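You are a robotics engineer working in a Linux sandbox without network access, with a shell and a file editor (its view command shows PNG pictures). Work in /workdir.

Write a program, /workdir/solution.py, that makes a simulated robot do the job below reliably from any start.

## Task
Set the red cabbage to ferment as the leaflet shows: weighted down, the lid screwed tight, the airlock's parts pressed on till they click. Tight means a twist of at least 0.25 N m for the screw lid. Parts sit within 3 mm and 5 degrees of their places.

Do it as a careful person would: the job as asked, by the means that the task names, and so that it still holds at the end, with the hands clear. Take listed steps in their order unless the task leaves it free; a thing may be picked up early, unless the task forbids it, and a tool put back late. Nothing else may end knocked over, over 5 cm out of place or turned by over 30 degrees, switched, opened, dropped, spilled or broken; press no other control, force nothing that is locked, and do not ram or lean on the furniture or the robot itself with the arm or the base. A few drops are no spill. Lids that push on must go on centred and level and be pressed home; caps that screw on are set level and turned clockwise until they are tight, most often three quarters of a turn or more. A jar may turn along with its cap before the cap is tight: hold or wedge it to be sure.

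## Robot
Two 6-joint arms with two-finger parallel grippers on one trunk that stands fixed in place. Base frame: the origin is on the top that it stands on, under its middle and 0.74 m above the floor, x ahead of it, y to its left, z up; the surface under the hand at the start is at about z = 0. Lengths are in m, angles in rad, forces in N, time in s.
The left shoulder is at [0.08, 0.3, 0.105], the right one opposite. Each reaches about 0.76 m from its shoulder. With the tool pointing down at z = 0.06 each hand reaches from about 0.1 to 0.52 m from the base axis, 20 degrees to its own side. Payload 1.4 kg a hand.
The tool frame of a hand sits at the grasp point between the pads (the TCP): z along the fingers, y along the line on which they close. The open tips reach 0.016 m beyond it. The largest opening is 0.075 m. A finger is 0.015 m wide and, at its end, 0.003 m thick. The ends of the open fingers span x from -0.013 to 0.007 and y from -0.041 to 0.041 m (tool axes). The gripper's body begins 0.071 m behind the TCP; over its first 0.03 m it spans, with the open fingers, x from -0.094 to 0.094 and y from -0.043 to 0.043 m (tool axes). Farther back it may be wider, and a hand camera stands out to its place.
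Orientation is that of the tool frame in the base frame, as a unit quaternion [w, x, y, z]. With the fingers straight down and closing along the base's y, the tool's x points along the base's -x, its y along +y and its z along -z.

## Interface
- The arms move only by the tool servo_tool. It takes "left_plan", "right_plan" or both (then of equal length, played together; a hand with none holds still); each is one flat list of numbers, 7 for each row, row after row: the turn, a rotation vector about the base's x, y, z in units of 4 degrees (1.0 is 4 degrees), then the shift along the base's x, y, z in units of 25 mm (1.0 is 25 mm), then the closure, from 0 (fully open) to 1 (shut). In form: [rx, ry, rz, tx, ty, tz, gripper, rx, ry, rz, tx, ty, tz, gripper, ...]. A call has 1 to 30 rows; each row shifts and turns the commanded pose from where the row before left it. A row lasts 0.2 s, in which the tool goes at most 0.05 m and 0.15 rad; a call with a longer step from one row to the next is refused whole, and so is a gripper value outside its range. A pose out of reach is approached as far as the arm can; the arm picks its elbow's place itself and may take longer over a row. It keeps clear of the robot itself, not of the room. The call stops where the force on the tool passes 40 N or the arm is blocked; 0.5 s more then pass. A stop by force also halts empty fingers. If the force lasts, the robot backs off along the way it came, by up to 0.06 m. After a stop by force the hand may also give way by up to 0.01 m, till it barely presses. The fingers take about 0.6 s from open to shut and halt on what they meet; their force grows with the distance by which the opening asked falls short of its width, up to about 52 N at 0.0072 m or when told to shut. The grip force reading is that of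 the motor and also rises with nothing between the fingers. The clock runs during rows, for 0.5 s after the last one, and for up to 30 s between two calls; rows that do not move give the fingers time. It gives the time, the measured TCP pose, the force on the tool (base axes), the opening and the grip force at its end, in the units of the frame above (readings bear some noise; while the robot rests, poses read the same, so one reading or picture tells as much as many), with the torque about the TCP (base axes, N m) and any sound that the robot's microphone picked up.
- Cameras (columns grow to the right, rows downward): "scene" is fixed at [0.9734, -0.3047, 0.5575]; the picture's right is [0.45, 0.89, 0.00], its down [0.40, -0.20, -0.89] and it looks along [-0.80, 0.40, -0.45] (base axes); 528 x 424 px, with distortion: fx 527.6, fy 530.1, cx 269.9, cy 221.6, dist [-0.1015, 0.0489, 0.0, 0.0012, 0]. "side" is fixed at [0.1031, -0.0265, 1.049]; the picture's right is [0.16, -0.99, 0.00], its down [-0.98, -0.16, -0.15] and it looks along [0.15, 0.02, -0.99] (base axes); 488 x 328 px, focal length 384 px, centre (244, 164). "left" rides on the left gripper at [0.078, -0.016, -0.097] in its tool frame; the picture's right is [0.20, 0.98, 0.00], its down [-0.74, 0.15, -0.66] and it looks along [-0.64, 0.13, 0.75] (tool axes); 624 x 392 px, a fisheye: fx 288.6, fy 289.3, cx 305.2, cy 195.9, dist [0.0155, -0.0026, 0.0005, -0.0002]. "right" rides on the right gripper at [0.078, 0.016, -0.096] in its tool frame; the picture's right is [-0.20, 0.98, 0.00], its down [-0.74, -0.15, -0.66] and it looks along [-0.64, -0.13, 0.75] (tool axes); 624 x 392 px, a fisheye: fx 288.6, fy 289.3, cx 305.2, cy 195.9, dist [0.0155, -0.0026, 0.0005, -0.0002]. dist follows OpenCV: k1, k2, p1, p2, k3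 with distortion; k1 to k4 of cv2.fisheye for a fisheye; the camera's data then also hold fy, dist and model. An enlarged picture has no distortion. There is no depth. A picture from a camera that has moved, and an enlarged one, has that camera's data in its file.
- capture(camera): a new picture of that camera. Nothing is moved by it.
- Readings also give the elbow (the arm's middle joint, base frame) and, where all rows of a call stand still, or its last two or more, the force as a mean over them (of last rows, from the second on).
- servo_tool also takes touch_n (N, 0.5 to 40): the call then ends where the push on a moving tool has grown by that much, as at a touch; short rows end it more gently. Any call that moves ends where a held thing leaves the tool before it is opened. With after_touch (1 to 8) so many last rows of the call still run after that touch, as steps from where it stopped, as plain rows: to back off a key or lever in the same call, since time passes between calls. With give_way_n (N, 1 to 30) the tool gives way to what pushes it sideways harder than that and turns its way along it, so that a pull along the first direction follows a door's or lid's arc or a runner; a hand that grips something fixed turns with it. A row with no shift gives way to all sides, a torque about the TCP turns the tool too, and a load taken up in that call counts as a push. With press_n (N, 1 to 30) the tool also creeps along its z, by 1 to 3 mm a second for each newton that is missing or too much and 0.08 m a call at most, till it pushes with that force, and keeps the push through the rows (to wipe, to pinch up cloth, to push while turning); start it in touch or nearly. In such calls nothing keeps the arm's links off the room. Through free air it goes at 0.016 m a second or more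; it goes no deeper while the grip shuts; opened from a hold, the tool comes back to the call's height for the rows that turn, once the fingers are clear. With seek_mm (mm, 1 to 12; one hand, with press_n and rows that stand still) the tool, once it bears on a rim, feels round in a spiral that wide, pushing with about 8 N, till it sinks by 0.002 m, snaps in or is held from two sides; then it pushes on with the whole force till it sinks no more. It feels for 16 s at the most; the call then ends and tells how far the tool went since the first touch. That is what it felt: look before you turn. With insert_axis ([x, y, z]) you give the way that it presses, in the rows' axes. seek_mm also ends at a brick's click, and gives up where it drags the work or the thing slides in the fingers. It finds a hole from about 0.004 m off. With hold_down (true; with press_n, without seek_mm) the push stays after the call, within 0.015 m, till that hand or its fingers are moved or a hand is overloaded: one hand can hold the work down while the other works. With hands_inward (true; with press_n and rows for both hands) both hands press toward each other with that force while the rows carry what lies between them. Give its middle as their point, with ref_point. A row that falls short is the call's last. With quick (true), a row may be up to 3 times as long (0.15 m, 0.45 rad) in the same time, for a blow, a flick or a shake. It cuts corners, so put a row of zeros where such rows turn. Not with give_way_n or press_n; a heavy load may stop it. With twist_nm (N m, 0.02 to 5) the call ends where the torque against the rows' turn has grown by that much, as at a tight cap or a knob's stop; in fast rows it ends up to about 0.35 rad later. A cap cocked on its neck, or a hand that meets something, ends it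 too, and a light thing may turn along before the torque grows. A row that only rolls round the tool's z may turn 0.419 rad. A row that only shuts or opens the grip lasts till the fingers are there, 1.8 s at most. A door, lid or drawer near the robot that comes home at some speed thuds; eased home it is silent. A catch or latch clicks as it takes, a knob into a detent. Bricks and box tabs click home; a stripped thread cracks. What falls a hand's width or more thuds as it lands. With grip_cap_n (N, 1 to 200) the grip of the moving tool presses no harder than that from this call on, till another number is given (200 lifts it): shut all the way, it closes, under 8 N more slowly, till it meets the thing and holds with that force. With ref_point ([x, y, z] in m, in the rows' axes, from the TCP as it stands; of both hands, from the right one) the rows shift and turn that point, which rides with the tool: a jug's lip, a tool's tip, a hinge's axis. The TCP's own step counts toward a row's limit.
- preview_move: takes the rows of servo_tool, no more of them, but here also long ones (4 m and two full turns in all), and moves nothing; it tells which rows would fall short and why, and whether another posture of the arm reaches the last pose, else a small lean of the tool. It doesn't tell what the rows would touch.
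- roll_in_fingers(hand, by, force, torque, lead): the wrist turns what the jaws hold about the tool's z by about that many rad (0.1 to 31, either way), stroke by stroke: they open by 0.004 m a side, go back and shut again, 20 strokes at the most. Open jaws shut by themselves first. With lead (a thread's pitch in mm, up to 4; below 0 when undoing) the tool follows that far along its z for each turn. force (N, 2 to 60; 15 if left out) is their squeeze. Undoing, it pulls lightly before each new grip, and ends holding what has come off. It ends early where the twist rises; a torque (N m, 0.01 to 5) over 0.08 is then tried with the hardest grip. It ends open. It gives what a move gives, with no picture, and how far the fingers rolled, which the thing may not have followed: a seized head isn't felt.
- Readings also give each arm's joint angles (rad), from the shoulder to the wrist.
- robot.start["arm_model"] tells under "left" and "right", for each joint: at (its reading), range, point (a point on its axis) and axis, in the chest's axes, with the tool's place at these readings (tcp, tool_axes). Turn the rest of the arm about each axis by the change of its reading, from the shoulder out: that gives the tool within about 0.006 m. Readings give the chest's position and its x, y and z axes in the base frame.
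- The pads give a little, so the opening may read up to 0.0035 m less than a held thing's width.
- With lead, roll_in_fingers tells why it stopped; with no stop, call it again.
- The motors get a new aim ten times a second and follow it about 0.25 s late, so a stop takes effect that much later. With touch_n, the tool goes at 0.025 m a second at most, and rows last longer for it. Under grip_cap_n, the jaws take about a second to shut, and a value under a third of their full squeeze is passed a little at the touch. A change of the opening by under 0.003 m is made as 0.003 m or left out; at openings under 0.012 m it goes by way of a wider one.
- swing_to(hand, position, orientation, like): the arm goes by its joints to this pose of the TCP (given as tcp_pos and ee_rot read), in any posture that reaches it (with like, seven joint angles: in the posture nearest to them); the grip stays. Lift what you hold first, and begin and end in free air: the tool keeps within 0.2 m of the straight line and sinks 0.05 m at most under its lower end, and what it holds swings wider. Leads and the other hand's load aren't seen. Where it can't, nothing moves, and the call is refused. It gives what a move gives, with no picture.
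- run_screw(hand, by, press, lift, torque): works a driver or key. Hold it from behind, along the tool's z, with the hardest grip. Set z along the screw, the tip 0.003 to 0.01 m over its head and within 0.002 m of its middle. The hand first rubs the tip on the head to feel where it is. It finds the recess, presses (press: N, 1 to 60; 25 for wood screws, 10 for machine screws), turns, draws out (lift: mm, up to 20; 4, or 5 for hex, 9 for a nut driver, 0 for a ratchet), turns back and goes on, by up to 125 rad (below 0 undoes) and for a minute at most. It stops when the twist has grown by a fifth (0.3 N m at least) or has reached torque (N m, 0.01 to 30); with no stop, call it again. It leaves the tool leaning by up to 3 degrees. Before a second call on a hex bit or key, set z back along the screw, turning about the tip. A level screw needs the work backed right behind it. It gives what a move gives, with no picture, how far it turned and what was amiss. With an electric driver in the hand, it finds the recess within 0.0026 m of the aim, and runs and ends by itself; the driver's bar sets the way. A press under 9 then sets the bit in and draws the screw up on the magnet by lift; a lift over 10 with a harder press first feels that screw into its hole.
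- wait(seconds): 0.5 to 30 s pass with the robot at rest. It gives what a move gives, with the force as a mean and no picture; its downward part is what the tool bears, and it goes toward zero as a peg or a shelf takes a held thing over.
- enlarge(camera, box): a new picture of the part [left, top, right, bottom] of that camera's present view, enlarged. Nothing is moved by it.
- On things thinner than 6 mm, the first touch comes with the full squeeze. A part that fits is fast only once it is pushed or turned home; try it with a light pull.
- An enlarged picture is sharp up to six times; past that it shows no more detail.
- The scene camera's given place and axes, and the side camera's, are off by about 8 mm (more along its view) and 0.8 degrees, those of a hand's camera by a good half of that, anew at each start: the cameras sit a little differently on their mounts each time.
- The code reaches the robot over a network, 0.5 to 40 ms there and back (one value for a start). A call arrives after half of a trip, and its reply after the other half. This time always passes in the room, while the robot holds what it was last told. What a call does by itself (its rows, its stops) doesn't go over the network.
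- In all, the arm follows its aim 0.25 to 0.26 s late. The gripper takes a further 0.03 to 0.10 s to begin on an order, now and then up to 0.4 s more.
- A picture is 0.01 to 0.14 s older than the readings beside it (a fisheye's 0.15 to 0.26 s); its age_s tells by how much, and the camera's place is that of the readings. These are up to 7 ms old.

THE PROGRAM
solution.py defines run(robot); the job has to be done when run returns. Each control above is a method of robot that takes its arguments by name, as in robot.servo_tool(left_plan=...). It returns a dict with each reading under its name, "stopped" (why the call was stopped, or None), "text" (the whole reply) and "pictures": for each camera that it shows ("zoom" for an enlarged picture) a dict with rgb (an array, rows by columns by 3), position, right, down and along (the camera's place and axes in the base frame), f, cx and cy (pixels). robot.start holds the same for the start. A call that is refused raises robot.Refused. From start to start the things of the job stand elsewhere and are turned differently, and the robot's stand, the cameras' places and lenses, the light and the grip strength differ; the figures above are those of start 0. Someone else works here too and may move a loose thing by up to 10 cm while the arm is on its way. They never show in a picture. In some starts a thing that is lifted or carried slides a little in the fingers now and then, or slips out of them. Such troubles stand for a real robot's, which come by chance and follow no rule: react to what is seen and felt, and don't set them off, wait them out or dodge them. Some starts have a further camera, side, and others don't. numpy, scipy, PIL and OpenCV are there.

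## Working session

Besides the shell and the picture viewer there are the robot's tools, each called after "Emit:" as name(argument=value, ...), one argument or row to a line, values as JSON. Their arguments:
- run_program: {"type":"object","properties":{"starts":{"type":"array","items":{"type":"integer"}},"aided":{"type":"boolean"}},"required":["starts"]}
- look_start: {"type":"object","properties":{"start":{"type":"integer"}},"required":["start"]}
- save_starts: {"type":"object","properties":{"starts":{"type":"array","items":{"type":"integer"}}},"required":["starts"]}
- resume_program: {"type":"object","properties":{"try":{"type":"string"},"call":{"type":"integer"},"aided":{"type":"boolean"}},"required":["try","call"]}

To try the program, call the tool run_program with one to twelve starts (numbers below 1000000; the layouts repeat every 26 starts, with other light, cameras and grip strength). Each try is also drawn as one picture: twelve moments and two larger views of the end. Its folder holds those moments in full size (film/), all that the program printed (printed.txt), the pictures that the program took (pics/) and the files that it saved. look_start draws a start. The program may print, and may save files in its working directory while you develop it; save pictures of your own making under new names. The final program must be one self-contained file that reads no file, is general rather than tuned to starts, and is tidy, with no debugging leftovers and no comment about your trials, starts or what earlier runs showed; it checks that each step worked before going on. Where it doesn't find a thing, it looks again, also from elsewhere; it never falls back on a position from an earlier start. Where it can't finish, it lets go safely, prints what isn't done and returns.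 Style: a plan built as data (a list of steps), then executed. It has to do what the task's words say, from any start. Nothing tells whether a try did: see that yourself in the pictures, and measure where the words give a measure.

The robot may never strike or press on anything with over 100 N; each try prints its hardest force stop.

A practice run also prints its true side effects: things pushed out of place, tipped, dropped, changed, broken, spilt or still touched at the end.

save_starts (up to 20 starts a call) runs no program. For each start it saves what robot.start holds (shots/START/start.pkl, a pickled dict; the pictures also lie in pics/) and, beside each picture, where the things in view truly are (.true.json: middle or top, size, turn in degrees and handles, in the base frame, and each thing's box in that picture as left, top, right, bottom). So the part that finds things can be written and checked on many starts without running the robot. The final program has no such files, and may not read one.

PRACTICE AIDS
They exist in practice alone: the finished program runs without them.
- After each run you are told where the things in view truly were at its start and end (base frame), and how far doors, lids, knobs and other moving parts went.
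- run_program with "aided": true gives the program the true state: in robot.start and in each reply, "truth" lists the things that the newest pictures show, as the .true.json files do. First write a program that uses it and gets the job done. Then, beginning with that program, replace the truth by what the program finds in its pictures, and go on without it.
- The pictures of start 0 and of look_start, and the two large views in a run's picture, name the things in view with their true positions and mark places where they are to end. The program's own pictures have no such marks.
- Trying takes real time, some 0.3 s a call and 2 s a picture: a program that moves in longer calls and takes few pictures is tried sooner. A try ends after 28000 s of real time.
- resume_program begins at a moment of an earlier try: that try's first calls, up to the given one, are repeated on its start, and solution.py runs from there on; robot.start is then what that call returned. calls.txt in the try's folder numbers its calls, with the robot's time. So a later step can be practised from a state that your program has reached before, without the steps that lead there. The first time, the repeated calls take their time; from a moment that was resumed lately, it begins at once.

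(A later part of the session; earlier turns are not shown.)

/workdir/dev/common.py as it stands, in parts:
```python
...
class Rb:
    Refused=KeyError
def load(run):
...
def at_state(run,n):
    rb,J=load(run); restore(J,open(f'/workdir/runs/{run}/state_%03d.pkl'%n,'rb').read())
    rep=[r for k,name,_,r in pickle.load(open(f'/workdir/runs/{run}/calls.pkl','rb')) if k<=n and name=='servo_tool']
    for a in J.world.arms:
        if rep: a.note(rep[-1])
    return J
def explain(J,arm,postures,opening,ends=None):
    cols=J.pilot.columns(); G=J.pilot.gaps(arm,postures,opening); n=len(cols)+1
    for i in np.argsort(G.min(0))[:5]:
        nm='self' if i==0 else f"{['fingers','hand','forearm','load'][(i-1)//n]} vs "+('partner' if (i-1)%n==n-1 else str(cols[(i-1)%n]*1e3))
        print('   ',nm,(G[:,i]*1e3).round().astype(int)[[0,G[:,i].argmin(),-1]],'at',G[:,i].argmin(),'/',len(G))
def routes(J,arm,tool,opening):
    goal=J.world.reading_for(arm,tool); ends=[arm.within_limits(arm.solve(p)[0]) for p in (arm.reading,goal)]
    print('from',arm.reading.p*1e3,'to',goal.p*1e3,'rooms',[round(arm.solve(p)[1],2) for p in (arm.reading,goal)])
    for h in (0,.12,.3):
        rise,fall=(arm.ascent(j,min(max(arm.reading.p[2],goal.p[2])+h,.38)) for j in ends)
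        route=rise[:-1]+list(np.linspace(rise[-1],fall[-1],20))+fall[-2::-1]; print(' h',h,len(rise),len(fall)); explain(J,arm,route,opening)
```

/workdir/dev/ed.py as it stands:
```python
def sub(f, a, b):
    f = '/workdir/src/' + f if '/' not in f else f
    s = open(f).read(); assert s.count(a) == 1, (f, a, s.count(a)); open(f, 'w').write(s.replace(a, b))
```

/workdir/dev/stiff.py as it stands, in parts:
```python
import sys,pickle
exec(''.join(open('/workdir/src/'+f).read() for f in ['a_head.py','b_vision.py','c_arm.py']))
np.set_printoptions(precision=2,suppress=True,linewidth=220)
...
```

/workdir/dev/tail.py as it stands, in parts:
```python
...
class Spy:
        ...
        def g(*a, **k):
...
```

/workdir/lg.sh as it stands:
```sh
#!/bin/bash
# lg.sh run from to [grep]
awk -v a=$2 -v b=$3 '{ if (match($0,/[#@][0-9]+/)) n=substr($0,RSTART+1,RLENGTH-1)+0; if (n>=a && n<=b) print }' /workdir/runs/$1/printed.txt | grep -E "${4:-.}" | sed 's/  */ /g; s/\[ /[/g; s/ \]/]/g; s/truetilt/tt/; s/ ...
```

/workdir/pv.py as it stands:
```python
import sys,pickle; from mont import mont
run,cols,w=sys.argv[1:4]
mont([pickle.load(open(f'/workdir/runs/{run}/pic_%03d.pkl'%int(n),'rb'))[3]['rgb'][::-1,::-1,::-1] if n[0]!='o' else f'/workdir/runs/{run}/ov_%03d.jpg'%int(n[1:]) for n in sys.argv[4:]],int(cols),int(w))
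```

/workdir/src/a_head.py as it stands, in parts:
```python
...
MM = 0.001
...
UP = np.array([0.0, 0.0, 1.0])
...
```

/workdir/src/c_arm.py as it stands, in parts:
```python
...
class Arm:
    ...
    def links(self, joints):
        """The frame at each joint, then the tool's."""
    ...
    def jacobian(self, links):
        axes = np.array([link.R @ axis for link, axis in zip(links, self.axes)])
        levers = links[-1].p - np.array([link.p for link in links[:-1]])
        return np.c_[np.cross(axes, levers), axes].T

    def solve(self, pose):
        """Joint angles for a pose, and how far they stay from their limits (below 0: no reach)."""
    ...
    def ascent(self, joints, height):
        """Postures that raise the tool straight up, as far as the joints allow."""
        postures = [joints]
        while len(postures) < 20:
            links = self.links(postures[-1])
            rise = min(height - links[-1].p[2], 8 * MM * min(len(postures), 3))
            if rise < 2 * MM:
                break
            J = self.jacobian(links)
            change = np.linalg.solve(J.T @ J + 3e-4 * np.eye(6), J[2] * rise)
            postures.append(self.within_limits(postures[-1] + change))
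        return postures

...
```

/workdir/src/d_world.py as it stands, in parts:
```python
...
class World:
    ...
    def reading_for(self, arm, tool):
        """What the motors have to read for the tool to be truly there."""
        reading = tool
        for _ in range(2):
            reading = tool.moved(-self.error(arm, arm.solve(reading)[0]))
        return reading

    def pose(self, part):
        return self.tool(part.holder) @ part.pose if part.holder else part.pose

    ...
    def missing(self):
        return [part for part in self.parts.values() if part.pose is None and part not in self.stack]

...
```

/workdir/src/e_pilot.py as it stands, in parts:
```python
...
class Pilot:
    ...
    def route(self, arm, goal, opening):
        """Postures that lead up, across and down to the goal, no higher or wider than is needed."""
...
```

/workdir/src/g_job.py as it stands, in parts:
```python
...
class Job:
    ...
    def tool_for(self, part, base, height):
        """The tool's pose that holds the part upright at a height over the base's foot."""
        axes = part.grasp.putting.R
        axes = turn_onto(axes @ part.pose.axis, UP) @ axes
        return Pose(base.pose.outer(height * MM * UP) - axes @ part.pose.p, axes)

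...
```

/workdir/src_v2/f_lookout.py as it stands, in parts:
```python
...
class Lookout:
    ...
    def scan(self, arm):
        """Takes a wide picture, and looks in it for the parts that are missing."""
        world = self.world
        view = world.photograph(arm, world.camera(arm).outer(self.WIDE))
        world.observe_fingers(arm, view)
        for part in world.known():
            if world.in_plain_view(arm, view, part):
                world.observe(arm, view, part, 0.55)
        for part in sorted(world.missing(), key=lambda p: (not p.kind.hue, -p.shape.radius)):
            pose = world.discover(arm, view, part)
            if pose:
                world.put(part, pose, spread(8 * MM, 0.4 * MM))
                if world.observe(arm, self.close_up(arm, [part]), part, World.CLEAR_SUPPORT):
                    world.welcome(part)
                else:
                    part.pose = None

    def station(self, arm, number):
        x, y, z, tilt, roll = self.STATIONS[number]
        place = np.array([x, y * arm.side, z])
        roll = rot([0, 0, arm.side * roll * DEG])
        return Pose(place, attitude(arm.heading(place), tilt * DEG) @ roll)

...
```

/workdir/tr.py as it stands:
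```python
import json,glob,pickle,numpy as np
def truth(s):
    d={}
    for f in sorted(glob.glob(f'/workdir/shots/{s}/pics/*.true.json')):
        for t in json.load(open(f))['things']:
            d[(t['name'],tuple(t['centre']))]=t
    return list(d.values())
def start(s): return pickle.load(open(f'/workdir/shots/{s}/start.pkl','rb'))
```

```bash
cd /workdir/dev && export OMP_NUM_THREADS=1 && sed -i 's/^    Refused=KeyError$/    Refused=KeyError\n    def preview_move(s,**k): return dict(text="")/' common.py && cat > s7.py <<'E'
from common import *
def test(tag,J,a,tool,op):
    t0=time.time()
    try:
        r=J.pilot.route(a,J.world.reading_for(a,tool),op); print(tag,'ok',len(r),'%.1fs'%(time.time()-t0)); explain(J,a,r,op); print(np.array([a.links(q)[-1].p*1e3 for q in r[::5]]).astype(int).tolist())
    except Setback as e: print(tag,e,'%.1fs'%(time.time()-t0))
J=at_state('019_start8',303); P=J.world.parts; a=P['bung'].holder; test('8',J,a,J.tool_for(P['bung'],P['lid'],66),a.opening)
J=at_state('019_start22',7); a=J.world.arms[1]; test('22',J,a,J.lookout.station(a,0),.075)
for run,n in (('019_start12',265),('019_start3',261)):
    J=at_state(run,n); P=J.world.parts; g=P['ring'].grasp; test(run,J,g.arm,P['ring'].pose@g.taking+32*MM*UP,.074)
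E
python3 s7.py; (python3 s2.py 0 1 2 3 4 5 6 7 8 9 10 11 12 > /tmp/a.txt 2>&1 & python3 s2.py 13 14 15 16 17 18 19 20 21 22 23 24 25 > /tmp/b.txt 2>&1; wait); cat /tmp/a.txt /tmp/b.txt | sed 's/ o0.0//g'
```

```text
8 ok 37 1.2s
    load vs [284.6  53.6  18.6 203.4] [214  22  22] at 36 / 37
    load vs [ 169.6 -159.8   33.    40. ] [ 25  25 270] at 0 / 37
    load vs [ 165.4 -218.3   33.    40. ] [ 27  27 312] at 0 / 37
    fingers vs [ 164.7 -222.5   17.    92.1] [ 30  30 313] at 0 / 37
    load vs [ 164.7 -222.5   17.    92.1] [ 31  31 302] at 2 / 37
[[158, -153, 98], [162, -143, 194], [178, -137, 217], [226, -154, 256], [280, -167, 296], [314, -106, 303], [301, 1, 281], [277, 58, 265]]
22 ok 34 0.7s
    fingers vs [  280.4 -3339.6  3000.    120. ] [ 3  3 98] at 0 / 34
    forearm vs [3500.4   90.4 3000.   270. ] [  7   7 270] at 0 / 34
    fingers vs [3500.4   90.4 3000.   270. ] [ 26  24 218] at 7 / 34
    hand vs [3500.4   90.4 3000.   270. ] [ 27  26 238] at 6 / 34
    fingers vs [3470.4   90.4 3000.   130. ] [ 44  44 245] at 0 / 34
[[399, -297, 130], [400, -283, 151], [398, -208, 196], [353, -127, 261], [291, -136, 285], [247, -207, 253], [222, -253, 216]]
019_start12 there is no free way for the right hand 8.0s
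019_start3 there is no free way for the right hand 9.0s
0 [0.34 0.07] plat:l t25 h0 g32 | weig:l t20 h0 g36 | weig:l t20 h0 g49 | gask:l t20 h0 g35 | lid:r t40 h24 g29 | ring:l t25 h24 g26 | bung:r t40 h-84 g3 | cup:r t45 h-36 g17 | floa:r t45 h0 g20 | cap:r t45 h84 g8 14s
1 [0.34 0.08] plat:l t25 h0 g32 | weig:l t20 h-0 g42 | weig:l t20 h0 g49 | gask:l t20 h0 g33 | lid:r t40 h24 g29 | ring:l t25 h24 g23 | bung:r t40 h-84 g3 | cup:r t45 h-24 g17 | floa:r t50 h0 g16 | cap:r t45 h84 g8 14s
2 [0.36 0.07] plat:l t25 h0 g32 | weig:l t20 h0 g36 | weig:l t20 h0 g49 | gask:l t20 h0 g32 | lid:r t40 h24 g29 | ring:l t25 h12 g23 | bung:r t40 h-84 g3 | cup:r t45 h-24 g17 | floa:r t50 h-0 g16 | cap:r t45 h84 g7 15s
3 [0.26 0.05] plat:l t20 h-0 g35 | weig:l t20 h-0 g38 | weig:l t20 h24 g40 | gask:l t20 h48 g20 | lid:r t35 h-24 g29 | ring:l t20 h36 g7 | bung:r t35 h-60 g3 | cup:r t35 h-36 g0 | floa:r t40 h-36 g14 | cap:r t40 h60 g6 16s
4 [0.34 0.09] plat:l t25 h0 g32 | weig:l t20 h0 g42 | weig:l t20 h0 g49 | gask:l t20 h0 g29 | lid:r t40 h24 g29 | ring:l t25 h24 g22 | bung:r t40 h-84 g3 | cup:r t45 h-24 g17 | floa:r t50 h0 g15 | cap:r t45 h84 g8 14s
5 [0.33 0.06] plat:l t25 h-0 g32 | weig:l t20 h0 g36 | weig:l t20 h0 g49 | gask:l t20 h0 g35 | lid:r t40 h24 g29 | ring:l t25 h24 g23 | bung:r t40 h-84 g3 | cup:r t40 h-36 g18 | floa:r t45 h-0 g20 | cap:r t45 h60 g6 15s
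6 [0.33 0.08] plat:l t25 h-0 g31 | weig:l t20 h0 g38 | weig:l t20 h0 g49 | gask:l t20 h0 g28 | lid:r t40 h24 g30 | ring:l t25 h24 g22 | bung:r t40 h-84 g3 | cup:r t45 h-24 g17 | floa:r t50 h0 g15 | cap:r t45 h84 g8 15s
7 [0.31 0.05] plat:l t25 h-0 g33 | weig:l t20 h0 g43 | weig:l t20 h0 g48 | gask:l t20 h-12 g21 | lid:r t35 h-24 g32 | ring:l t25 h36 g30 | bung:r t40 h-72 g3 | cup:r t40 h-36 g18 | floa:r t45 h24 g18 | cap:r t40 h-60 g4 15s
8 [0.28 0.05] plat:l t25 h-0 g33 | weig:l t20 h0 g28 | weig:l t20 h-0 g37 | gask:l t20 h-12 g20 | lid:r t35 h12 g23 | ring:l t25 h36 g25 | bung:r t40 h-60 g3 | cup:r t35 h-36 g14 | floa:r t45 h-24 g16 | cap:r t40 h84 g9 15s
9 [0.34 0.06] plat:l t25 h0 g32 | weig:l t20 h0 g44 | weig:l t20 h0 g48 | gask:l t20 h0 g35 | lid:r t40 h24 g28 | ring:l t25 h24 g24 | bung:r t40 h-84 g3 | cup:r t45 h-24 g17 | floa:r t45 h-0 g21 | cap:r t45 h84 g7 15s
10 [0.3  0.06] plat:l t25 h0 g32 | weig:l t20 h0 g33 | weig:l t20 h0 g49 | gask:l t20 h-12 g25 | lid:r t35 h-24 g27 | ring:l t25 h36 g32 | bung:r t40 h-72 g3 | cup:r t40 h-36 g18 | floa:r t45 h-24 g15 | cap:r t40 h84 g9 15s
11 [0.31 0.08] plat:l t25 h0 g31 | weig:l t20 h0 g31 | weig:l t20 h-0 g50 | gask:l t20 h-12 g24 | lid:r t40 h12 g21 | ring:l t25 h36 g34 | bung:r t40 h-84 g3 | cup:r t40 h-36 g18 | floa:r t45 h-12 g21 | cap:r t45 h84 g10 15s
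12 [0.27 0.05] plat:l t25 h0 g35 | weig:l t20 h0 g47 | weig:l t20 h24 g40 | gask:l t20 h48 g20 | lid:r t35 h-24 g31 | ring:l t20 h36 g9 | bung:r t35 h-72 g3 | cup:r t40 h-36 g15 | floa:r t40 h-24 g21 | cap:r t40 h-60 g4 15s
13 [0.33 0.09] plat:l t25 h0 g32 | weig:l t20 h0 g47 | weig:l t20 h0 g49 | gask:l t20 h-12 g25 | lid:r t40 h24 g28 | ring:l t25 h36 g37 | bung:r t40 h-84 g3 | cup:r t45 h-24 g17 | floa:r t50 h0 g15 | cap:r t45 h84 g7 14s
14 [0.31 0.05] plat:l t25 h-0 g33 | weig:l t20 h0 g35 | weig:l t20 h0 g48 | gask:l t20 h-0 g25 | lid:r t35 h-24 g31 | ring:l t25 h36 g37 | bung:r t40 h-72 g3 | cup:r t40 h-36 g18 | floa:r t45 h-24 g17 | cap:r t40 h84 g7 14s
15 [0.28 0.05] plat:l t25 h0 g34 | weig:l t20 h0 g43 | weig:l t20 h12 g35 | gask:l t20 h48 g20 | lid:r t35 h-24 g31 | ring:l t25 h36 g17 | bung:r t40 h-72 g3 | cup:r t40 h-36 g18 | floa:r t45 h-24 g16 | cap:r t40 h60 g6 15s
16 [0.3  0.08] plat:l t20 h-0 g33 | weig:l t20 h-0 g42 | weig:l t20 h0 g38 | gask:l t20 h-12 g17 | lid:r t40 h24 g30 | ring:l t25 h36 g24 | bung:r t40 h-84 g3 | cup:r t40 h-36 g18 | floa:r t45 h-12 g19 | cap:r t45 h84 g8 15s
17 [0.29 0.08] plat:l t20 h-0 g34 | weig:l t20 h0 g43 | weig:l t20 h0 g30 | gask:l t20 h48 g20 | lid:r t35 h-24 g29 | ring:l t25 h36 g21 | bung:r t40 h-72 g3 | cup:r t40 h-36 g18 | floa:r t45 h-12 g18 | cap:r t40 h84 g8 15s
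18 [0.37 0.06] plat:l t25 h-0 g32 | weig:l t20 h0 g39 | weig:l t20 h-0 g48 | gask:l t20 h0 g35 | lid:r t40 h24 g27 | ring:l t30 h12 g23 | bung:r t40 h-84 g3 | cup:r t45 h-24 g17 | floa:r t50 h12 g14 | cap:r t45 h84 g7 15s
19 [0.29 0.08] plat:l t20 h0 g32 | weig:l t20 h0 g35 | weig:l t20 h0 g41 | gask:l t20 h48 g20 | lid:r t35 h12 g23 | ring:l t25 h36 g26 | bung:r t40 h-60 g3 | cup:r t40 h-36 g18 | floa:r t45 h-24 g16 | cap:r t45 h72 g7 16s
20 [0.33 0.08] plat:l t25 h0 g33 | weig:l t20 h0 g48 | weig:l t20 h0 g48 | gask:l t20 h-12 g24 | lid:r t40 h24 g27 | ring:l t25 h36 g35 | bung:r t40 h-84 g3 | cup:r t45 h-24 g17 | floa:r t50 h0 g15 | cap:r t45 h84 g7 15s
21 [0.32 0.05] plat:l t25 h0 g31 | weig:l t20 h-0 g20 | weig:l t20 h-0 g49 | gask:l t20 h0 g34 | lid:r t35 h-24 g26 | ring:l t25 h24 g30 | bung:r t40 h-72 g3 | cup:r t40 h-36 g18 | floa:r t45 h-24 g16 | cap:r t40 h84 g9 15s
22 [0.28 0.08] plat:l t20 h-0 g33 | weig:l t20 h-0 g40 | weig:l t20 h12 g33 | gask:l t20 h48 g20 | lid:r t35 h12 g22 | ring:l t25 h36 g14 | bung:r t40 h-60 g3 | cup:r t40 h-36 g18 | floa:r t45 h-24 g16 | cap:r t40 h84 g8 16s
23 [0.32 0.07] plat:l t25 h0 g32 | weig:l t20 h0 g43 | weig:l t20 h0 g48 | gask:l t20 h-12 g24 | lid:r t40 h24 g28 | ring:l t25 h36 g34 | bung:r t40 h-84 g3 | cup:r t40 h-36 g18 | floa:r t45 h0 g20 | cap:r t45 h84 g7 15s
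24 [0.31 0.07] plat:l t25 h0 g33 | weig:l t20 h0 g40 | weig:l t20 h0 g48 | gask:l t20 h-12 g24 | lid:r t35 h-24 g29 | ring:l t25 h36 g29 | bung:r t40 h-72 g3 | cup:r t40 h-36 g18 | floa:r t45 h-12 g18 | cap:r t40 h84 g8 14s
25 [0.31 0.06] plat:l t25 h0 g33 | weig:l t20 h0 g36 | weig:l t20 h0 g48 | gask:l t20 h0 g23 | lid:r t35 h-24 g30 | ring:l t25 h36 g36 | bung:r t40 h-72 g3 | cup:r t40 h-36 g18 | floa:r t45 h-12 g18 | cap:r t40 h84 g7 14s
```

```bash
cd /workdir/dev && export OMP_NUM_THREADS=1 && grep -h "   grasp" ../runs/019_start18/printed.txt ../runs/019_start17/printed.txt | awk '{printf "%s ", $4}'; echo; cat > s9.py <<'E'
from common import *
for run,n in (('019_start12',265),('019_start3',261)):
    J=at_state(run,n); P=J.world.parts; g=P['ring'].grasp; t=P['ring'].pose@g.taking+32*MM*UP; print(g.arm.solve(J.world.reading_for(g.arm,t)),g.arm.joints); routes(J,g.arm,t,.074)
E
python3 s9.py
```

```text
20 25 20 20 20 35 25 35 40 45 40 20 15 15 15 35 25 35 40 45 40 
(array([ 1.3,  1. ,  0.6,  1. ,  1. , -0.8]), np.float64(0.2660729586240662)) [ 0.8 -0.5  1.8  1.2  1.4 -0.3]
from [ 200.5 -122.5  246.1] to [159.5 274.4  72.2] rooms [np.float64(0.25), np.float64(0.27)]
 h 0 1 20
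    fingers vs [   0.    0. 2000.   12.] [210 -75  34] at 19 / 39
    hand vs [273.3  50.7  55.2 179. ] [183 -50  22] at 15 / 39
    hand vs [273.5  50.9  49.5 174.2] [190 -45  28] at 15 / 39
    hand vs [272.9  50.7  50.  170.4] [193 -41  28] at 15 / 39
    hand vs [272.9  50.7  52.2 170.4] [191 -41  25] at 15 / 39
 h 0.12 7 20
    fingers vs [   0.    0. 2000.   12.] [210 -75  34] at 25 / 45
    hand vs [273.3  50.7  55.2 179. ] [183 -44  22] at 21 / 45
    hand vs [272.9  50.7  52.2 170.4] [191 -42  25] at 21 / 45
    hand vs [272.9  50.7  50.  170.4] [193 -39  28] at 21 / 45
    hand vs [273.5  50.9  49.5 174.2] [190 -39  28] at 21 / 45
 h 0.3 7 20
    fingers vs [   0.    0. 2000.   12.] [210 -75  34] at 25 / 45
    hand vs [273.3  50.7  55.2 179. ] [183 -45  22] at 21 / 45
    hand vs [272.9  50.7  52.2 170.4] [191 -42  25] at 21 / 45
    hand vs [272.9  50.7  50.  170.4] [193 -40  28] at 21 / 45
    hand vs [273.5  50.9  49.5 174.2] [190 -39  28] at 21 / 45
(array([ 1.3,  1. ,  0.7,  0.9,  1. , -0.8]), np.float64(0.37776339125227054)) [ 0.8 -0.4  1.7  1.3  1.4 -0.4]
from [ 201.9 -132.5  243.3] to [172.5 271.5  61.2] rooms [np.float64(0.19), np.float64(0.38)]
 h 0 1 20
    fingers vs [   0.    0. 2000.   12.] [214 -68  34] at 19 / 39
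    hand vs [262.5  44.7  55.2 179.7] [184 -52  21] at 15 / 39
    hand vs [262.2  44.8  52.2 171.1] [192 -50  24] at 16 / 39
    hand vs [262.2  44.8  50.  171.1] [194 -47  26] at 16 / 39
    hand vs [262.4  44.9  49.5 174. ] [192 -47  27] at 15 / 39
 h 0.12 7 20
    fingers vs [   0.    0. 2000.   12.] [214 -68  34] at 25 / 45
    hand vs [262.5  44.7  55.2 179.7] [184 -53  21] at 21 / 45
    hand vs [262.2  44.8  52.2 171.1] [192 -47  24] at 22 / 45
    hand vs [262.4  44.9  49.5 174. ] [192 -47  27] at 21 / 45
    hand vs [262.2  44.8  50.  171.1] [194 -47  26] at 21 / 45
 h 0.3 7 20
    fingers vs [   0.    0. 2000.   12.] [214 -68  34] at 25 / 45
    hand vs [262.5  44.7  55.2 179.7] [184 -53  21] at 21 / 45
    hand vs [262.4  44.9  49.5 174. ] [192 -47  27] at 21 / 45
    hand vs [262.2  44.8  50.  171.1] [194 -47  26] at 21 / 45
    hand vs [262.2  44.8  52.2 171.1] [192 -47  24] at 21 / 45
```

```bash
cd /workdir/dev && export OMP_NUM_THREADS=1 && python3 - <<'E'
from ed import sub
sub('c_arm.py','''            J = self.jacobian(links)
            change = np.linalg.solve(J.T @ J + 3e-4''','''            J = self.jacobian(links)
            J[:, 2] *= postures[-1][2] > 0.65   # a nearly straight elbow is left as it is
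            change = np.linalg.solve(J.T @ J + 3e-4''')
E
python3 s7.py | tail -14; cd ..; W=220 ./lg.sh 019_start18 0 62 "plate|gasket|^  #" | head -60
```

```text
    load vs [ 169.6 -159.8   33.    40. ] [ 25  25 270] at 0 / 37
    load vs [ 165.4 -218.3   33.    40. ] [ 27  27 312] at 0 / 37
    fingers vs [ 164.7 -222.5   17.    92.1] [ 30  30 313] at 0 / 37
    load vs [ 164.7 -222.5   17.    92.1] [ 31  31 302] at 2 / 37
[[158, -153, 98], [162, -143, 194], [178, -137, 217], [226, -154, 256], [280, -167, 296], [314, -106, 303], [301, 1, 281], [277, 58, 265]]
22 ok 34 0.7s
    fingers vs [  280.4 -3339.6  3000.    120. ] [ 3  3 98] at 0 / 34
    forearm vs [3500.4   90.4 3000.   270. ] [  7   7 270] at 0 / 34
    fingers vs [3500.4   90.4 3000.   270. ] [ 26  24 218] at 7 / 34
    hand vs [3500.4   90.4 3000.   270. ] [ 27  26 238] at 6 / 34
    fingers vs [3470.4   90.4 3000.   130. ] [ 44  44 245] at 0 / 34
[[399, -297, 130], [400, -283, 151], [398, -208, 196], [353, -127, 261], [291, -136, 285], [247, -207, 253], [222, -253, 216]]
019_start12 there is no free way for the right hand 6.0s
019_start3 there is no free way for the right hand 5.9s
== carry_out after #0 plate cpu 0
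 #1 l n22 d[-179.1 -36.8 80.4] r[12.1 -21.3 -47.1] -> [218.4 258.5 209.7] w75.0/0 F[2.3 -0.1 3.1] 
 @4 l gasket MISS s0.86 x55 tw[4.5 6.7 -1.8][2.6 -0.4 0.7] at[275. 190. 12.] lean[0. 0.] err[-17. 19. -0.2] tt 0
 @6 l plate MISS s0.89 x34 tw[0.7 0.2 -2.8][2.6 -0.4 0.5] at[430. 197.5 12.] lean[0. 0.] err[-12. 24.5 -0.6] tt 0
 #9 r n22 d[-179.6 37.6 79.] r[-11.8 -21.3 46.4] -> [217.8 -257.9 208.8] w75.0/0 F[1.9 0. 2.6] 
 #16 l n16 d[11.3 56.8 -22.3] r[21.6 -3.4 -40.] -> [228.3 316.9 187.9] w75.0/0 F[0.2 -1.9 1.5] 
 @18 l gasket MISS s0.93 x30 tw[2.4 -5.8 -10.6][1.4 -3.3 0.5] at[282.5 177.5 12.] lean[0. 0.] err[-9.5 6.5 -0.2] tt 0
 @20 l plate MISS s0.88 x22 tw[-1.6 -0.5 0.6][1.3 -3. 0.4] at[432.5 197.5 12.] lean[0. 0.] err[-9.5 24.5 -0.6] tt 0
 #23 r n17 d[-2.3 -73.4 0.1] r[-24.9 -4.6 41.1] -> [218. -331.1 209.6] w75.0/0 F[0.1 1.5 3.3] 
 #25 l n13 d[36.5 -196.9 28.3] r[-8.4 4.8 -19.1] -> [268.2 122.7 215.2] w75.0/0 F[-2.1 3.7 -3.2] 
 @27 l gasket MISS s0.93 x67 tw[4.4 6.6 -9.7][1.1 -1. -0.7] at[277.5 187.5 12.] lean[0. 0.] err[-14.5 16.5 -0.2] tt 0
 @28 l plate ok s0.56 x17 tw[-1.3 -4.2 5.3][-0.4 -0.1 -0.2] at[281.4 191.1 11.6] lean[0. 0.] err[-160.6 18.1 -1.] tt 0
 #29 r n13 d[39.6 190.7 30.4] r[8. 4.4 20.6] -> [256.5 -145.1 239.2] w75.0/0 F[-1.3 -3.9 -3.4] 
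 #32 l n30 d[-16. 16.1 -6.] r[-33.4 26.2 125.8] -> [251.7 137.1 209.3] w75.0/0 F[-0.7 0.9 -1.2] 
 #33 l n11 d[26.9 1.9 8.2] r[-11. 7.7 38.9] -> [280.1 138.2 218.4] w75.0/0 F[2.4 -1.9 3.4] 
 @34 l plate MISS s0.31 x20 tw[-1.7 5.1 -0.9][-0.7 -0.5 0.6] at[282.8 189.7 11.6] lean[0. 0.] err[-159.2 16.7 -1.1] tt 0
 #37 r n30 d[-15.5 -10.8 -8.8] r[39.8 25.4 -129.7] -> [241.7 -155.1 230.8] w75.0/0 F[2. 2.2 3.9] 
 #38 r n11 d[24.5 0. 3.3] r[11.1 6.1 -34.5] -> [265.4 -154.2 233.3] w75.0/0 F[1.3 2.8 2.6] 
 #40 l n16 d[-47.7 180. -26.2] r[8.7 -3.2 14.4] -> [229.4 318.1 191.] w75.0/0 F[1. 1. 4.] 
 #43 r n18 d[-53. -177.8 -31.4] r[-9.7 -3.6 -14.8] -> [211.1 -330.5 202.7] w75.0/0 F[1.6 -0.5 3.2] 
 #45 l n20 d[134.2 -45.3 -1.] r[29.1 1.5 -96.8] -> [362.1 271.4 191.4] w75.0/0 F[-4.7 0.5 -3.2] 
 #47 r n20 d[152. 39. 5.4] r[-32.6 4.5 95.6] -> [362.7 -289.8 207.6] w75.0/0 F[-5. -1.3 -3.6] 
 #49 l n14 d[-109.1 168.9 20.7] r[-4.4 -5.9 62.5] -> [256.1 440.2 212.] w75.0/0 F[2.3 1.2 2.6] 
 #51 r n15 d[-126.4 -179. 17.] r[4.5 -6.2 -60.6] -> [237.9 -470.7 225.2] w75.0/0 F[1.6 -1.1 2.] 
 #53 r n24 d[44.2 376.1 25.4] r[0.2 -11.2 98.1] -> [282. -98.2 250.1] w75.0/0 F[-0.2 -0.1 -2.6] 
 #54 preview_move every row is in reach None
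 #55 l n25 d[37.5 -262. -127.5] r[-1.4 1. -28.2] -> [291.4 178.8 86.4] w28.0/0 F[-0.8 -0.3 2.8] 
 @56 l plate ok s0.58 x12 tw[-4.1 4.2 9.4][0.3 0.3 0.5] at[296.8 187.1 11.3] lean[0. 0.] err[-145.2 14.1 -1.3] tt 0
 #57 l n7 d[13.6 -2.4 -35.8] r[0. 0.4 -0.5] -> [306.7 176.8 50.] w28.0/0 F[-0.6 -1. 3.4] 
 @58 l plate ok s0.55 x13 tw[-0.5 2.9 -3.1][0.2 0. 0.1] at[297.1 186.2 11.6] lean[0. 0.] err[-144.9 13.2 -1.1] tt 0
 #59 l n4 d[-2.3 -0.7 -7.5] r[-0.2 0.4 -0.9] -> [304.1 177.1 42.7] w28.0/0 F[-0.1 -0.9 2.6] 
 #60 l n1 d[0.3 -1. -1.1] r[0.1 0.2 -0.1] -> [304.2 175.9 40.7] w28.0/0 F[-0.5 0.6 1.8] 
 #61 l n2 d[0. 0. 0.] r[0. 0. 0.] -> [304. 174.7 40.] w0.6/0 F[-3.5 2.8 -1.] {'grip_cap_n': 30} 
 #62 l n1 d[0. 0. 0.] r[0. 0. 0.] -> [304. 174.9 40.1] w27.4/0 F[-0.1 0.5 0.3] 
!! SETBACK in take the fingers missed the plate
!! SETBACK in carry_out the fingers missed the plate
Setback with the plate: the fingers missed the plate
== carry_out after #62 plate cpu 18
```

```bash
cd /workdir; W=220 ./lg.sh 019_start18 0 28 "@" | head -40; for d in runs/019*; do echo $d $(W=200 ./lg.sh $(basename $d) 0 40 "MISS" | awk '{print $1,$3,$4,$5,$6,$7}' | cut -c1-32 | tr '\n' ';'); done; python3 pv.py 019_start18 3 520 o2 o3 o4
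```

```text
 @2 fingers True [5.1 -3.4 -3.4]
 @3 l jar ok s0.53 x5 tw[-1.2 5.9 24.8][-1.6 0.2 -0.2] at[361.2 79. 12.] lean[0. 0.] err[-6.8 22. -0.3] tt 0
 @4 l gasket MISS s0.86 x55 tw[4.5 6.7 -1.8][2.6 -0.4 0.7] at[275. 190. 12.] lean[0. 0.] err[-17. 19. -0.2] tt 0
 @5 l ring MISS s0.60 x43 tw[-1.7 7. -11.7][2.6 -0.4 0.2] at[270. 300. 12.] lean[0. 0.] err[-10. 19. -0.3] tt 0
 @6 l plate MISS s0.89 x34 tw[0.7 0.2 -2.8][2.6 -0.4 0.5] at[430. 197.5 12.] lean[0. 0.] err[-12. 24.5 -0.6] tt 0
 @7 l weight 1 MISS s0.88 x28 tw[-3.8 2.6 -11.6][2.7 -0.2 0.5] at[365. 302.5 12.] lean[0. 0.] err[-7. 22.5 -0.7] tt 0
 @8 l weight 2 MISS s0.88 x28 tw[-3.8 2.6 -11.6][2.7 -0.2 0.5] at[365. 302.5 12.] lean[0. 0.] err[-7. 22.5 -0.7] tt 0
 @10 fingers True [-0.2 -6.5 -3.3]
 @11 r cap ok s0.75 x9 tw[-1.8 3.2 -19.7][-2.6 -0.5 -3.] at[347.4 -145.6 12.] lean[0. 0.] err[6.4 16.4 -0.1] tt 0
 @12 r bung ok s0.81 x0 tw[-0.4 -0.9 -1.1][-0.7 -0.2 -0.2] at[274. -155.8 26.] lean[0. 0.] err[7. 13.2 -0.] tt 0
 @13 r float ok s0.84 x0 tw[-1.7 1. 0.6][-0.5 -0.1 -0.2] at[358.7 -225.5 12.] lean[0. 0.] err[10.7 17.5 -0.5] tt 0
 @14 r lid ok s0.72 x1 tw[-0.6 0.8 1.2][-0.4 -0.1 -0.2] at[450.4 -172.5 12.] lean[0. 0.] err[8.4 23.5 -0.1] tt 0
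 @15 r cup ok s0.61 x1 tw[1.3 -0.3 -4.1][-0.1 -0.1 -0.] at[277.5 -212.7 19.] lean[0. 0.] err[9.5 13.3 -0.5] tt 0
 @17 fingers True [5. -3.3 -3.3]
 @18 l gasket MISS s0.93 x30 tw[2.4 -5.8 -10.6][1.4 -3.3 0.5] at[282.5 177.5 12.] lean[0. 0.] err[-9.5 6.5 -0.2] tt 0
 @19 l ring MISS s0.62 x38 tw[1.1 7.8 -6.7][1.5 -4.1 0.1] at[267.5 300. 12.] lean[0. 0.] err[-12.5 19. -0.3] tt 0
 @20 l plate MISS s0.88 x22 tw[-1.6 -0.5 0.6][1.3 -3. 0.4] at[432.5 197.5 12.] lean[0. 0.] err[-9.5 24.5 -0.6] tt 0
 @21 l weight 1 MISS s0.90 x22 tw[-2.8 3.1 -6.7][1.6 -3. 0.1] at[362.5 300. 12.] lean[0. 0.] err[-9.5 20. -0.7] tt 0
 @22 l weight 2 MISS s0.90 x22 tw[-2.8 3.1 -6.6][1.6 -3. 0.1] at[362.5 300. 12.] lean[0. 0.] err[-9.5 20. -0.7] tt 0
 @24 fingers True [-0.3 -6.4 -3.3]
 @24 r lid ok s0.57 x5 tw[8.4 0.3 -0.7][0.1 0.4 -0.7] at[449.7 -174.9 12.] lean[0. 0.] err[7.7 21.1 -0.1] tt 0
 @24 r bung MISS s0.53 x1 tw[-0.1 1.5 -0.9][0.1 0.4 0.] at[273. -156.2 26.] lean[0. 0.] err[6. 12.8 0.] tt 0
 @24 r cup ok s0.62 x4 tw[-0.2 2.7 -0.3][-0.1 0.2 -0.] at[275.8 -212.1 19.1] lean[0. 0.] err[7.8 13.9 -0.4] tt 0
 @24 r float ok s0.83 x0 tw[0.2 -0. 0.][0.2 -0. -0.1] at[356.1 -227.1 12.] lean[0. 0.] err[8.1 15.9 -0.5] tt 0
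 @24 r cap ok s0.78 x0 tw[-0.3 -0. -0.1][0.1 -0. -0.1] at[346.3 -146.8 12.] lean[0. 0.] err[5.3 15.2 -0.1] tt 0
 @26 fingers True [5. -3.2 -3.2]
 @26 l jar ok s0.54 x2 tw[7.5 -0.7 -1.8][0.2 -0.6 0.9] at[364.8 77.1 12.] lean[0. 0.] err[-3.2 20.1 -0.3] tt 0
 @26 l bung MISS s0.52 x0 tw[0.9 -1.3 -0.7][0.1 0.1 -0.2] at[272.9 -155.2 26.] lean[0. 0.] err[5.9 13.8 0.] tt 0
 @27 l gasket MISS s0.93 x67 tw[4.4 6.6 -9.7][1.1 -1. -0.7] at[277.5 187.5 12.] lean[0. 0.] err[-14.5 16.5 -0.2] tt 0
 @28 l plate ok s0.56 x17 tw[-1.3 -4.2 5.3][-0.4 -0.1 -0.2] at[281.4 191.1 11.6] lean[0. 0.] err[-160.6 18.1 -1.] tt 0
runs/019_start11
runs/019_start12 @5 cap MISS s0.16 x14 tw[-5.8;@6 float MISS s0.40 x18 tw[39.;@18 weight 1 MISS s0.50 x1;
runs/019_start15 @5 cap MISS s0.17 x3 tw[0.2;@6 float MISS s0.35 x15 tw[44.2;
runs/019_start17 @5 cap MISS s0.23 x3 tw[2.2;
runs/019_start18 @4 gasket MISS s0.86 x55 tw[4.5;@5 ring MISS s0.60 x43 tw[-1.7;@6 plate MISS s0.89 x34 tw[0.7;@7 weight 1 MISS s0.88 x28;@8 weight 2 MISS s0.88 x28;@18 gasket MISS s0.93 x30 tw[2.4;@19 ring MISS s0.62 x38 tw[1.1;@20 plate MISS s0.88 x22 tw[-1.6;@21 weight 1 MISS s0.90 x22;@22 weight 2 MISS s0.90 x22;@24 bung MISS s0.53 x1 tw[-0.1;@26 bung MISS s0.52 x0 tw[0.9;@27 gasket MISS s0.93 x67 tw[4.4;@30 bung MISS s0.53 x2 tw[-1.1;@30 cup MISS s0.51 x2 tw[-0.8;@31 weight 1 MISS s0.25 x5;@34 plate MISS s0.31 x20 tw[-1.7;
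runs/019_start2 @4 gasket MISS s0.90 x67 tw[2.7;@5 ring MISS s0.74 x23 tw[-2.7;@6 bung MISS s0.16 x6 tw[-1.3;@7 plate MISS s0.89 x51 tw[-2.8;@8 weight 1 MISS s0.90 x24;@9 weight 2 MISS s0.89 x23;@10 cup MISS s0.12 x10 tw[0.3;@25 bung MISS s0.47 x1 tw[-0.3;@27 jar MISS s0.50 x28 tw[-16.8;@27 bung MISS s0.30 x19 tw[-11.3;
runs/019_start21 @5 cap MISS s0.22 x2 tw[-2.2;@6 bung MISS s0.21 x11 tw[11.6;@7 float MISS s0.15 x18 tw[33.2;@21 bung MISS s0.53 x0 tw[0.1;
runs/019_start22
runs/019_start3 @4 bung MISS s0.29 x7 tw[-2.7;@5 float MISS s0.29 x15 tw[7.;@20 cup MISS s0.51 x3 tw[-0.7;
runs/019_start8 @4 ring MISS s0.00 x0 tw[0.;@5 cap MISS s0.20 x3 tw[1.;@6 float MISS s0.35 x14 tw[17.9;@23 bung MISS s0.53 x1 tw[-0.4;
```

View /workdir/pics/m.png

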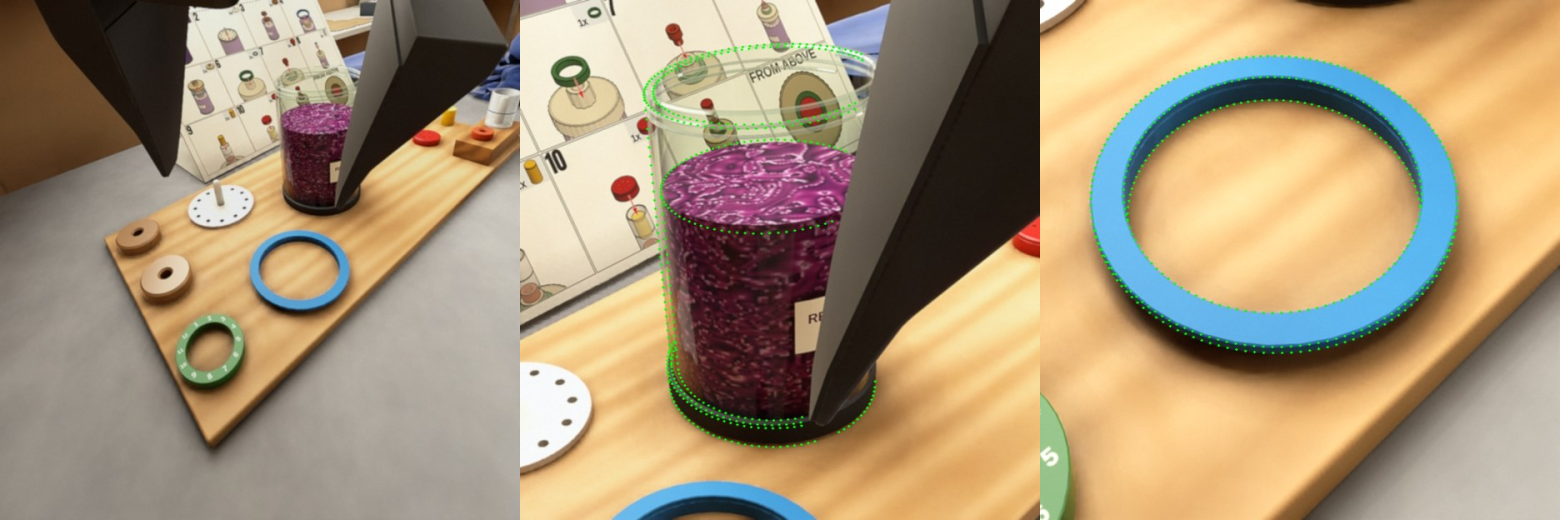

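```bash
cd /workdir/dev && export OMP_NUM_THREADS=1 && python3 - <<'E'
from ed import sub
sub('f_lookout.py','''        for part in sorted(world.missing(), key=lambda p: (not p.kind.hue, -p.shape.radius)):
''','''        surest_first = lambda part: (not part.kind.hue, -part.kind.plain, -part.shape.radius)
        for part in sorted(world.missing(), key=surest_first):
''')
E
cat >> s9.py <<'E'
    for q in g.arm.ascent(g.arm.solve(J.world.reading_for(g.arm,t))[0],.3): print(q.round(2).tolist(), g.arm.links(q)[-1].p*1e3)
    break
E
python3 s9.py
```

```text
(array([ 1.3,  1. ,  0.6,  1. ,  1. , -0.8]), np.float64(0.2660729586240662)) [ 0.8 -0.5  1.8  1.2  1.4 -0.3]
from [ 200.5 -122.5  246.1] to [159.5 274.4  72.2] rooms [np.float64(0.25), np.float64(0.27)]
 h 0 1 14
    hand vs [273.3  50.7  55.2 179. ] [183  -2  22] at 27 / 33
    hand vs [272.9  50.7  52.2 170.4] [191   3  25] at 27 / 33
    hand vs [273.5  50.9  49.5 174.2] [190   5  28] at 27 / 33
    hand vs [272.9  50.7  50.  170.4] [193   5  28] at 27 / 33
    fingers vs [ 60. 300.  52. 135.] [373  12  12] at 32 / 33
 h 0.12 7 20
    hand vs [273.3  50.7  55.2 179. ] [183  -2  22] at 39 / 45
    hand vs [272.9  50.7  52.2 170.4] [191   3  25] at 39 / 45
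    hand vs [273.5  50.9  49.5 174.2] [190   5  28] at 39 / 45
    hand vs [272.9  50.7  50.  170.4] [193   5  28] at 39 / 45
    fingers vs [ 60. 300.  52. 135.] [373  12  12] at 44 / 45
 h 0.3 7 20
    hand vs [273.3  50.7  55.2 179. ] [183  -2  22] at 39 / 45
    hand vs [272.9  50.7  52.2 170.4] [191   3  25] at 39 / 45
    hand vs [273.5  50.9  49.5 174.2] [190   5  28] at 39 / 45
    hand vs [272.9  50.7  50.  170.4] [193   5  28] at 39 / 45
    fingers vs [ 60. 300.  52. 135.] [373  12  12] at 44 / 45
[1.29, 1.02, 0.62, 1.0, 1.0, -0.8] [159.5 274.4  72.2]
[1.29, 1.0, 0.62, 1.01, 1.0, -0.8] [158.6 272.   79.1]
[1.29, 0.97, 0.62, 1.04, 1.0, -0.8] [156.7 267.   92.9]
[1.29, 0.93, 0.62, 1.08, 1.0, -0.79] [153.6 258.8 113. ]
[1.29, 0.89, 0.62, 1.11, 1.0, -0.79] [150.3 250.1 132.4]
[1.3, 0.85, 0.62, 1.15, 1.0, -0.79] [146.8 241.  151. ]
[1.3, 0.8, 0.62, 1.19, 1.01, -0.78] [143.1 231.4 168.8]
[1.3, 0.77, 0.62, 1.22, 1.01, -0.78] [139.3 221.5 185.8]
[1.3, 0.73, 0.62, 1.26, 1.01, -0.78] [135.3 211.2 201.9]
[1.31, 0.69, 0.62, 1.29, 1.01, -0.77] [131.3 200.8 217.2]
[1.31, 0.65, 0.62, 1.32, 1.01, -0.77] [127.1 190.3 231.7]
[1.31, 0.62, 0.62, 1.35, 1.01, -0.76] [122.9 179.6 245.3]
[1.31, 0.58, 0.62, 1.38, 1.01, -0.76] [118.6 168.9 258.2]
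[1.32, 0.55, 0.62, 1.4, 1.02, -0.75] [114.3 158.2 270.2]
[1.32, 0.52, 0.62, 1.43, 1.02, -0.75] [110.  147.6 281.5]
[1.32, 0.49, 0.62, 1.45, 1.02, -0.74] [106.7 139.6 289.7]
[1.33, 0.48, 0.62, 1.46, 1.02, -0.74] [104.8 135.1 294.1]
[1.33, 0.47, 0.62, 1.46, 1.02, -0.74] [103.8 132.6 296.5]
[1.33, 0.47, 0.62, 1.47, 1.02, -0.74] [103.1 131.1 297.9]
[1.33, 0.46, 0.62, 1.47, 1.02, -0.73] [102.8 130.3 298.8]
```

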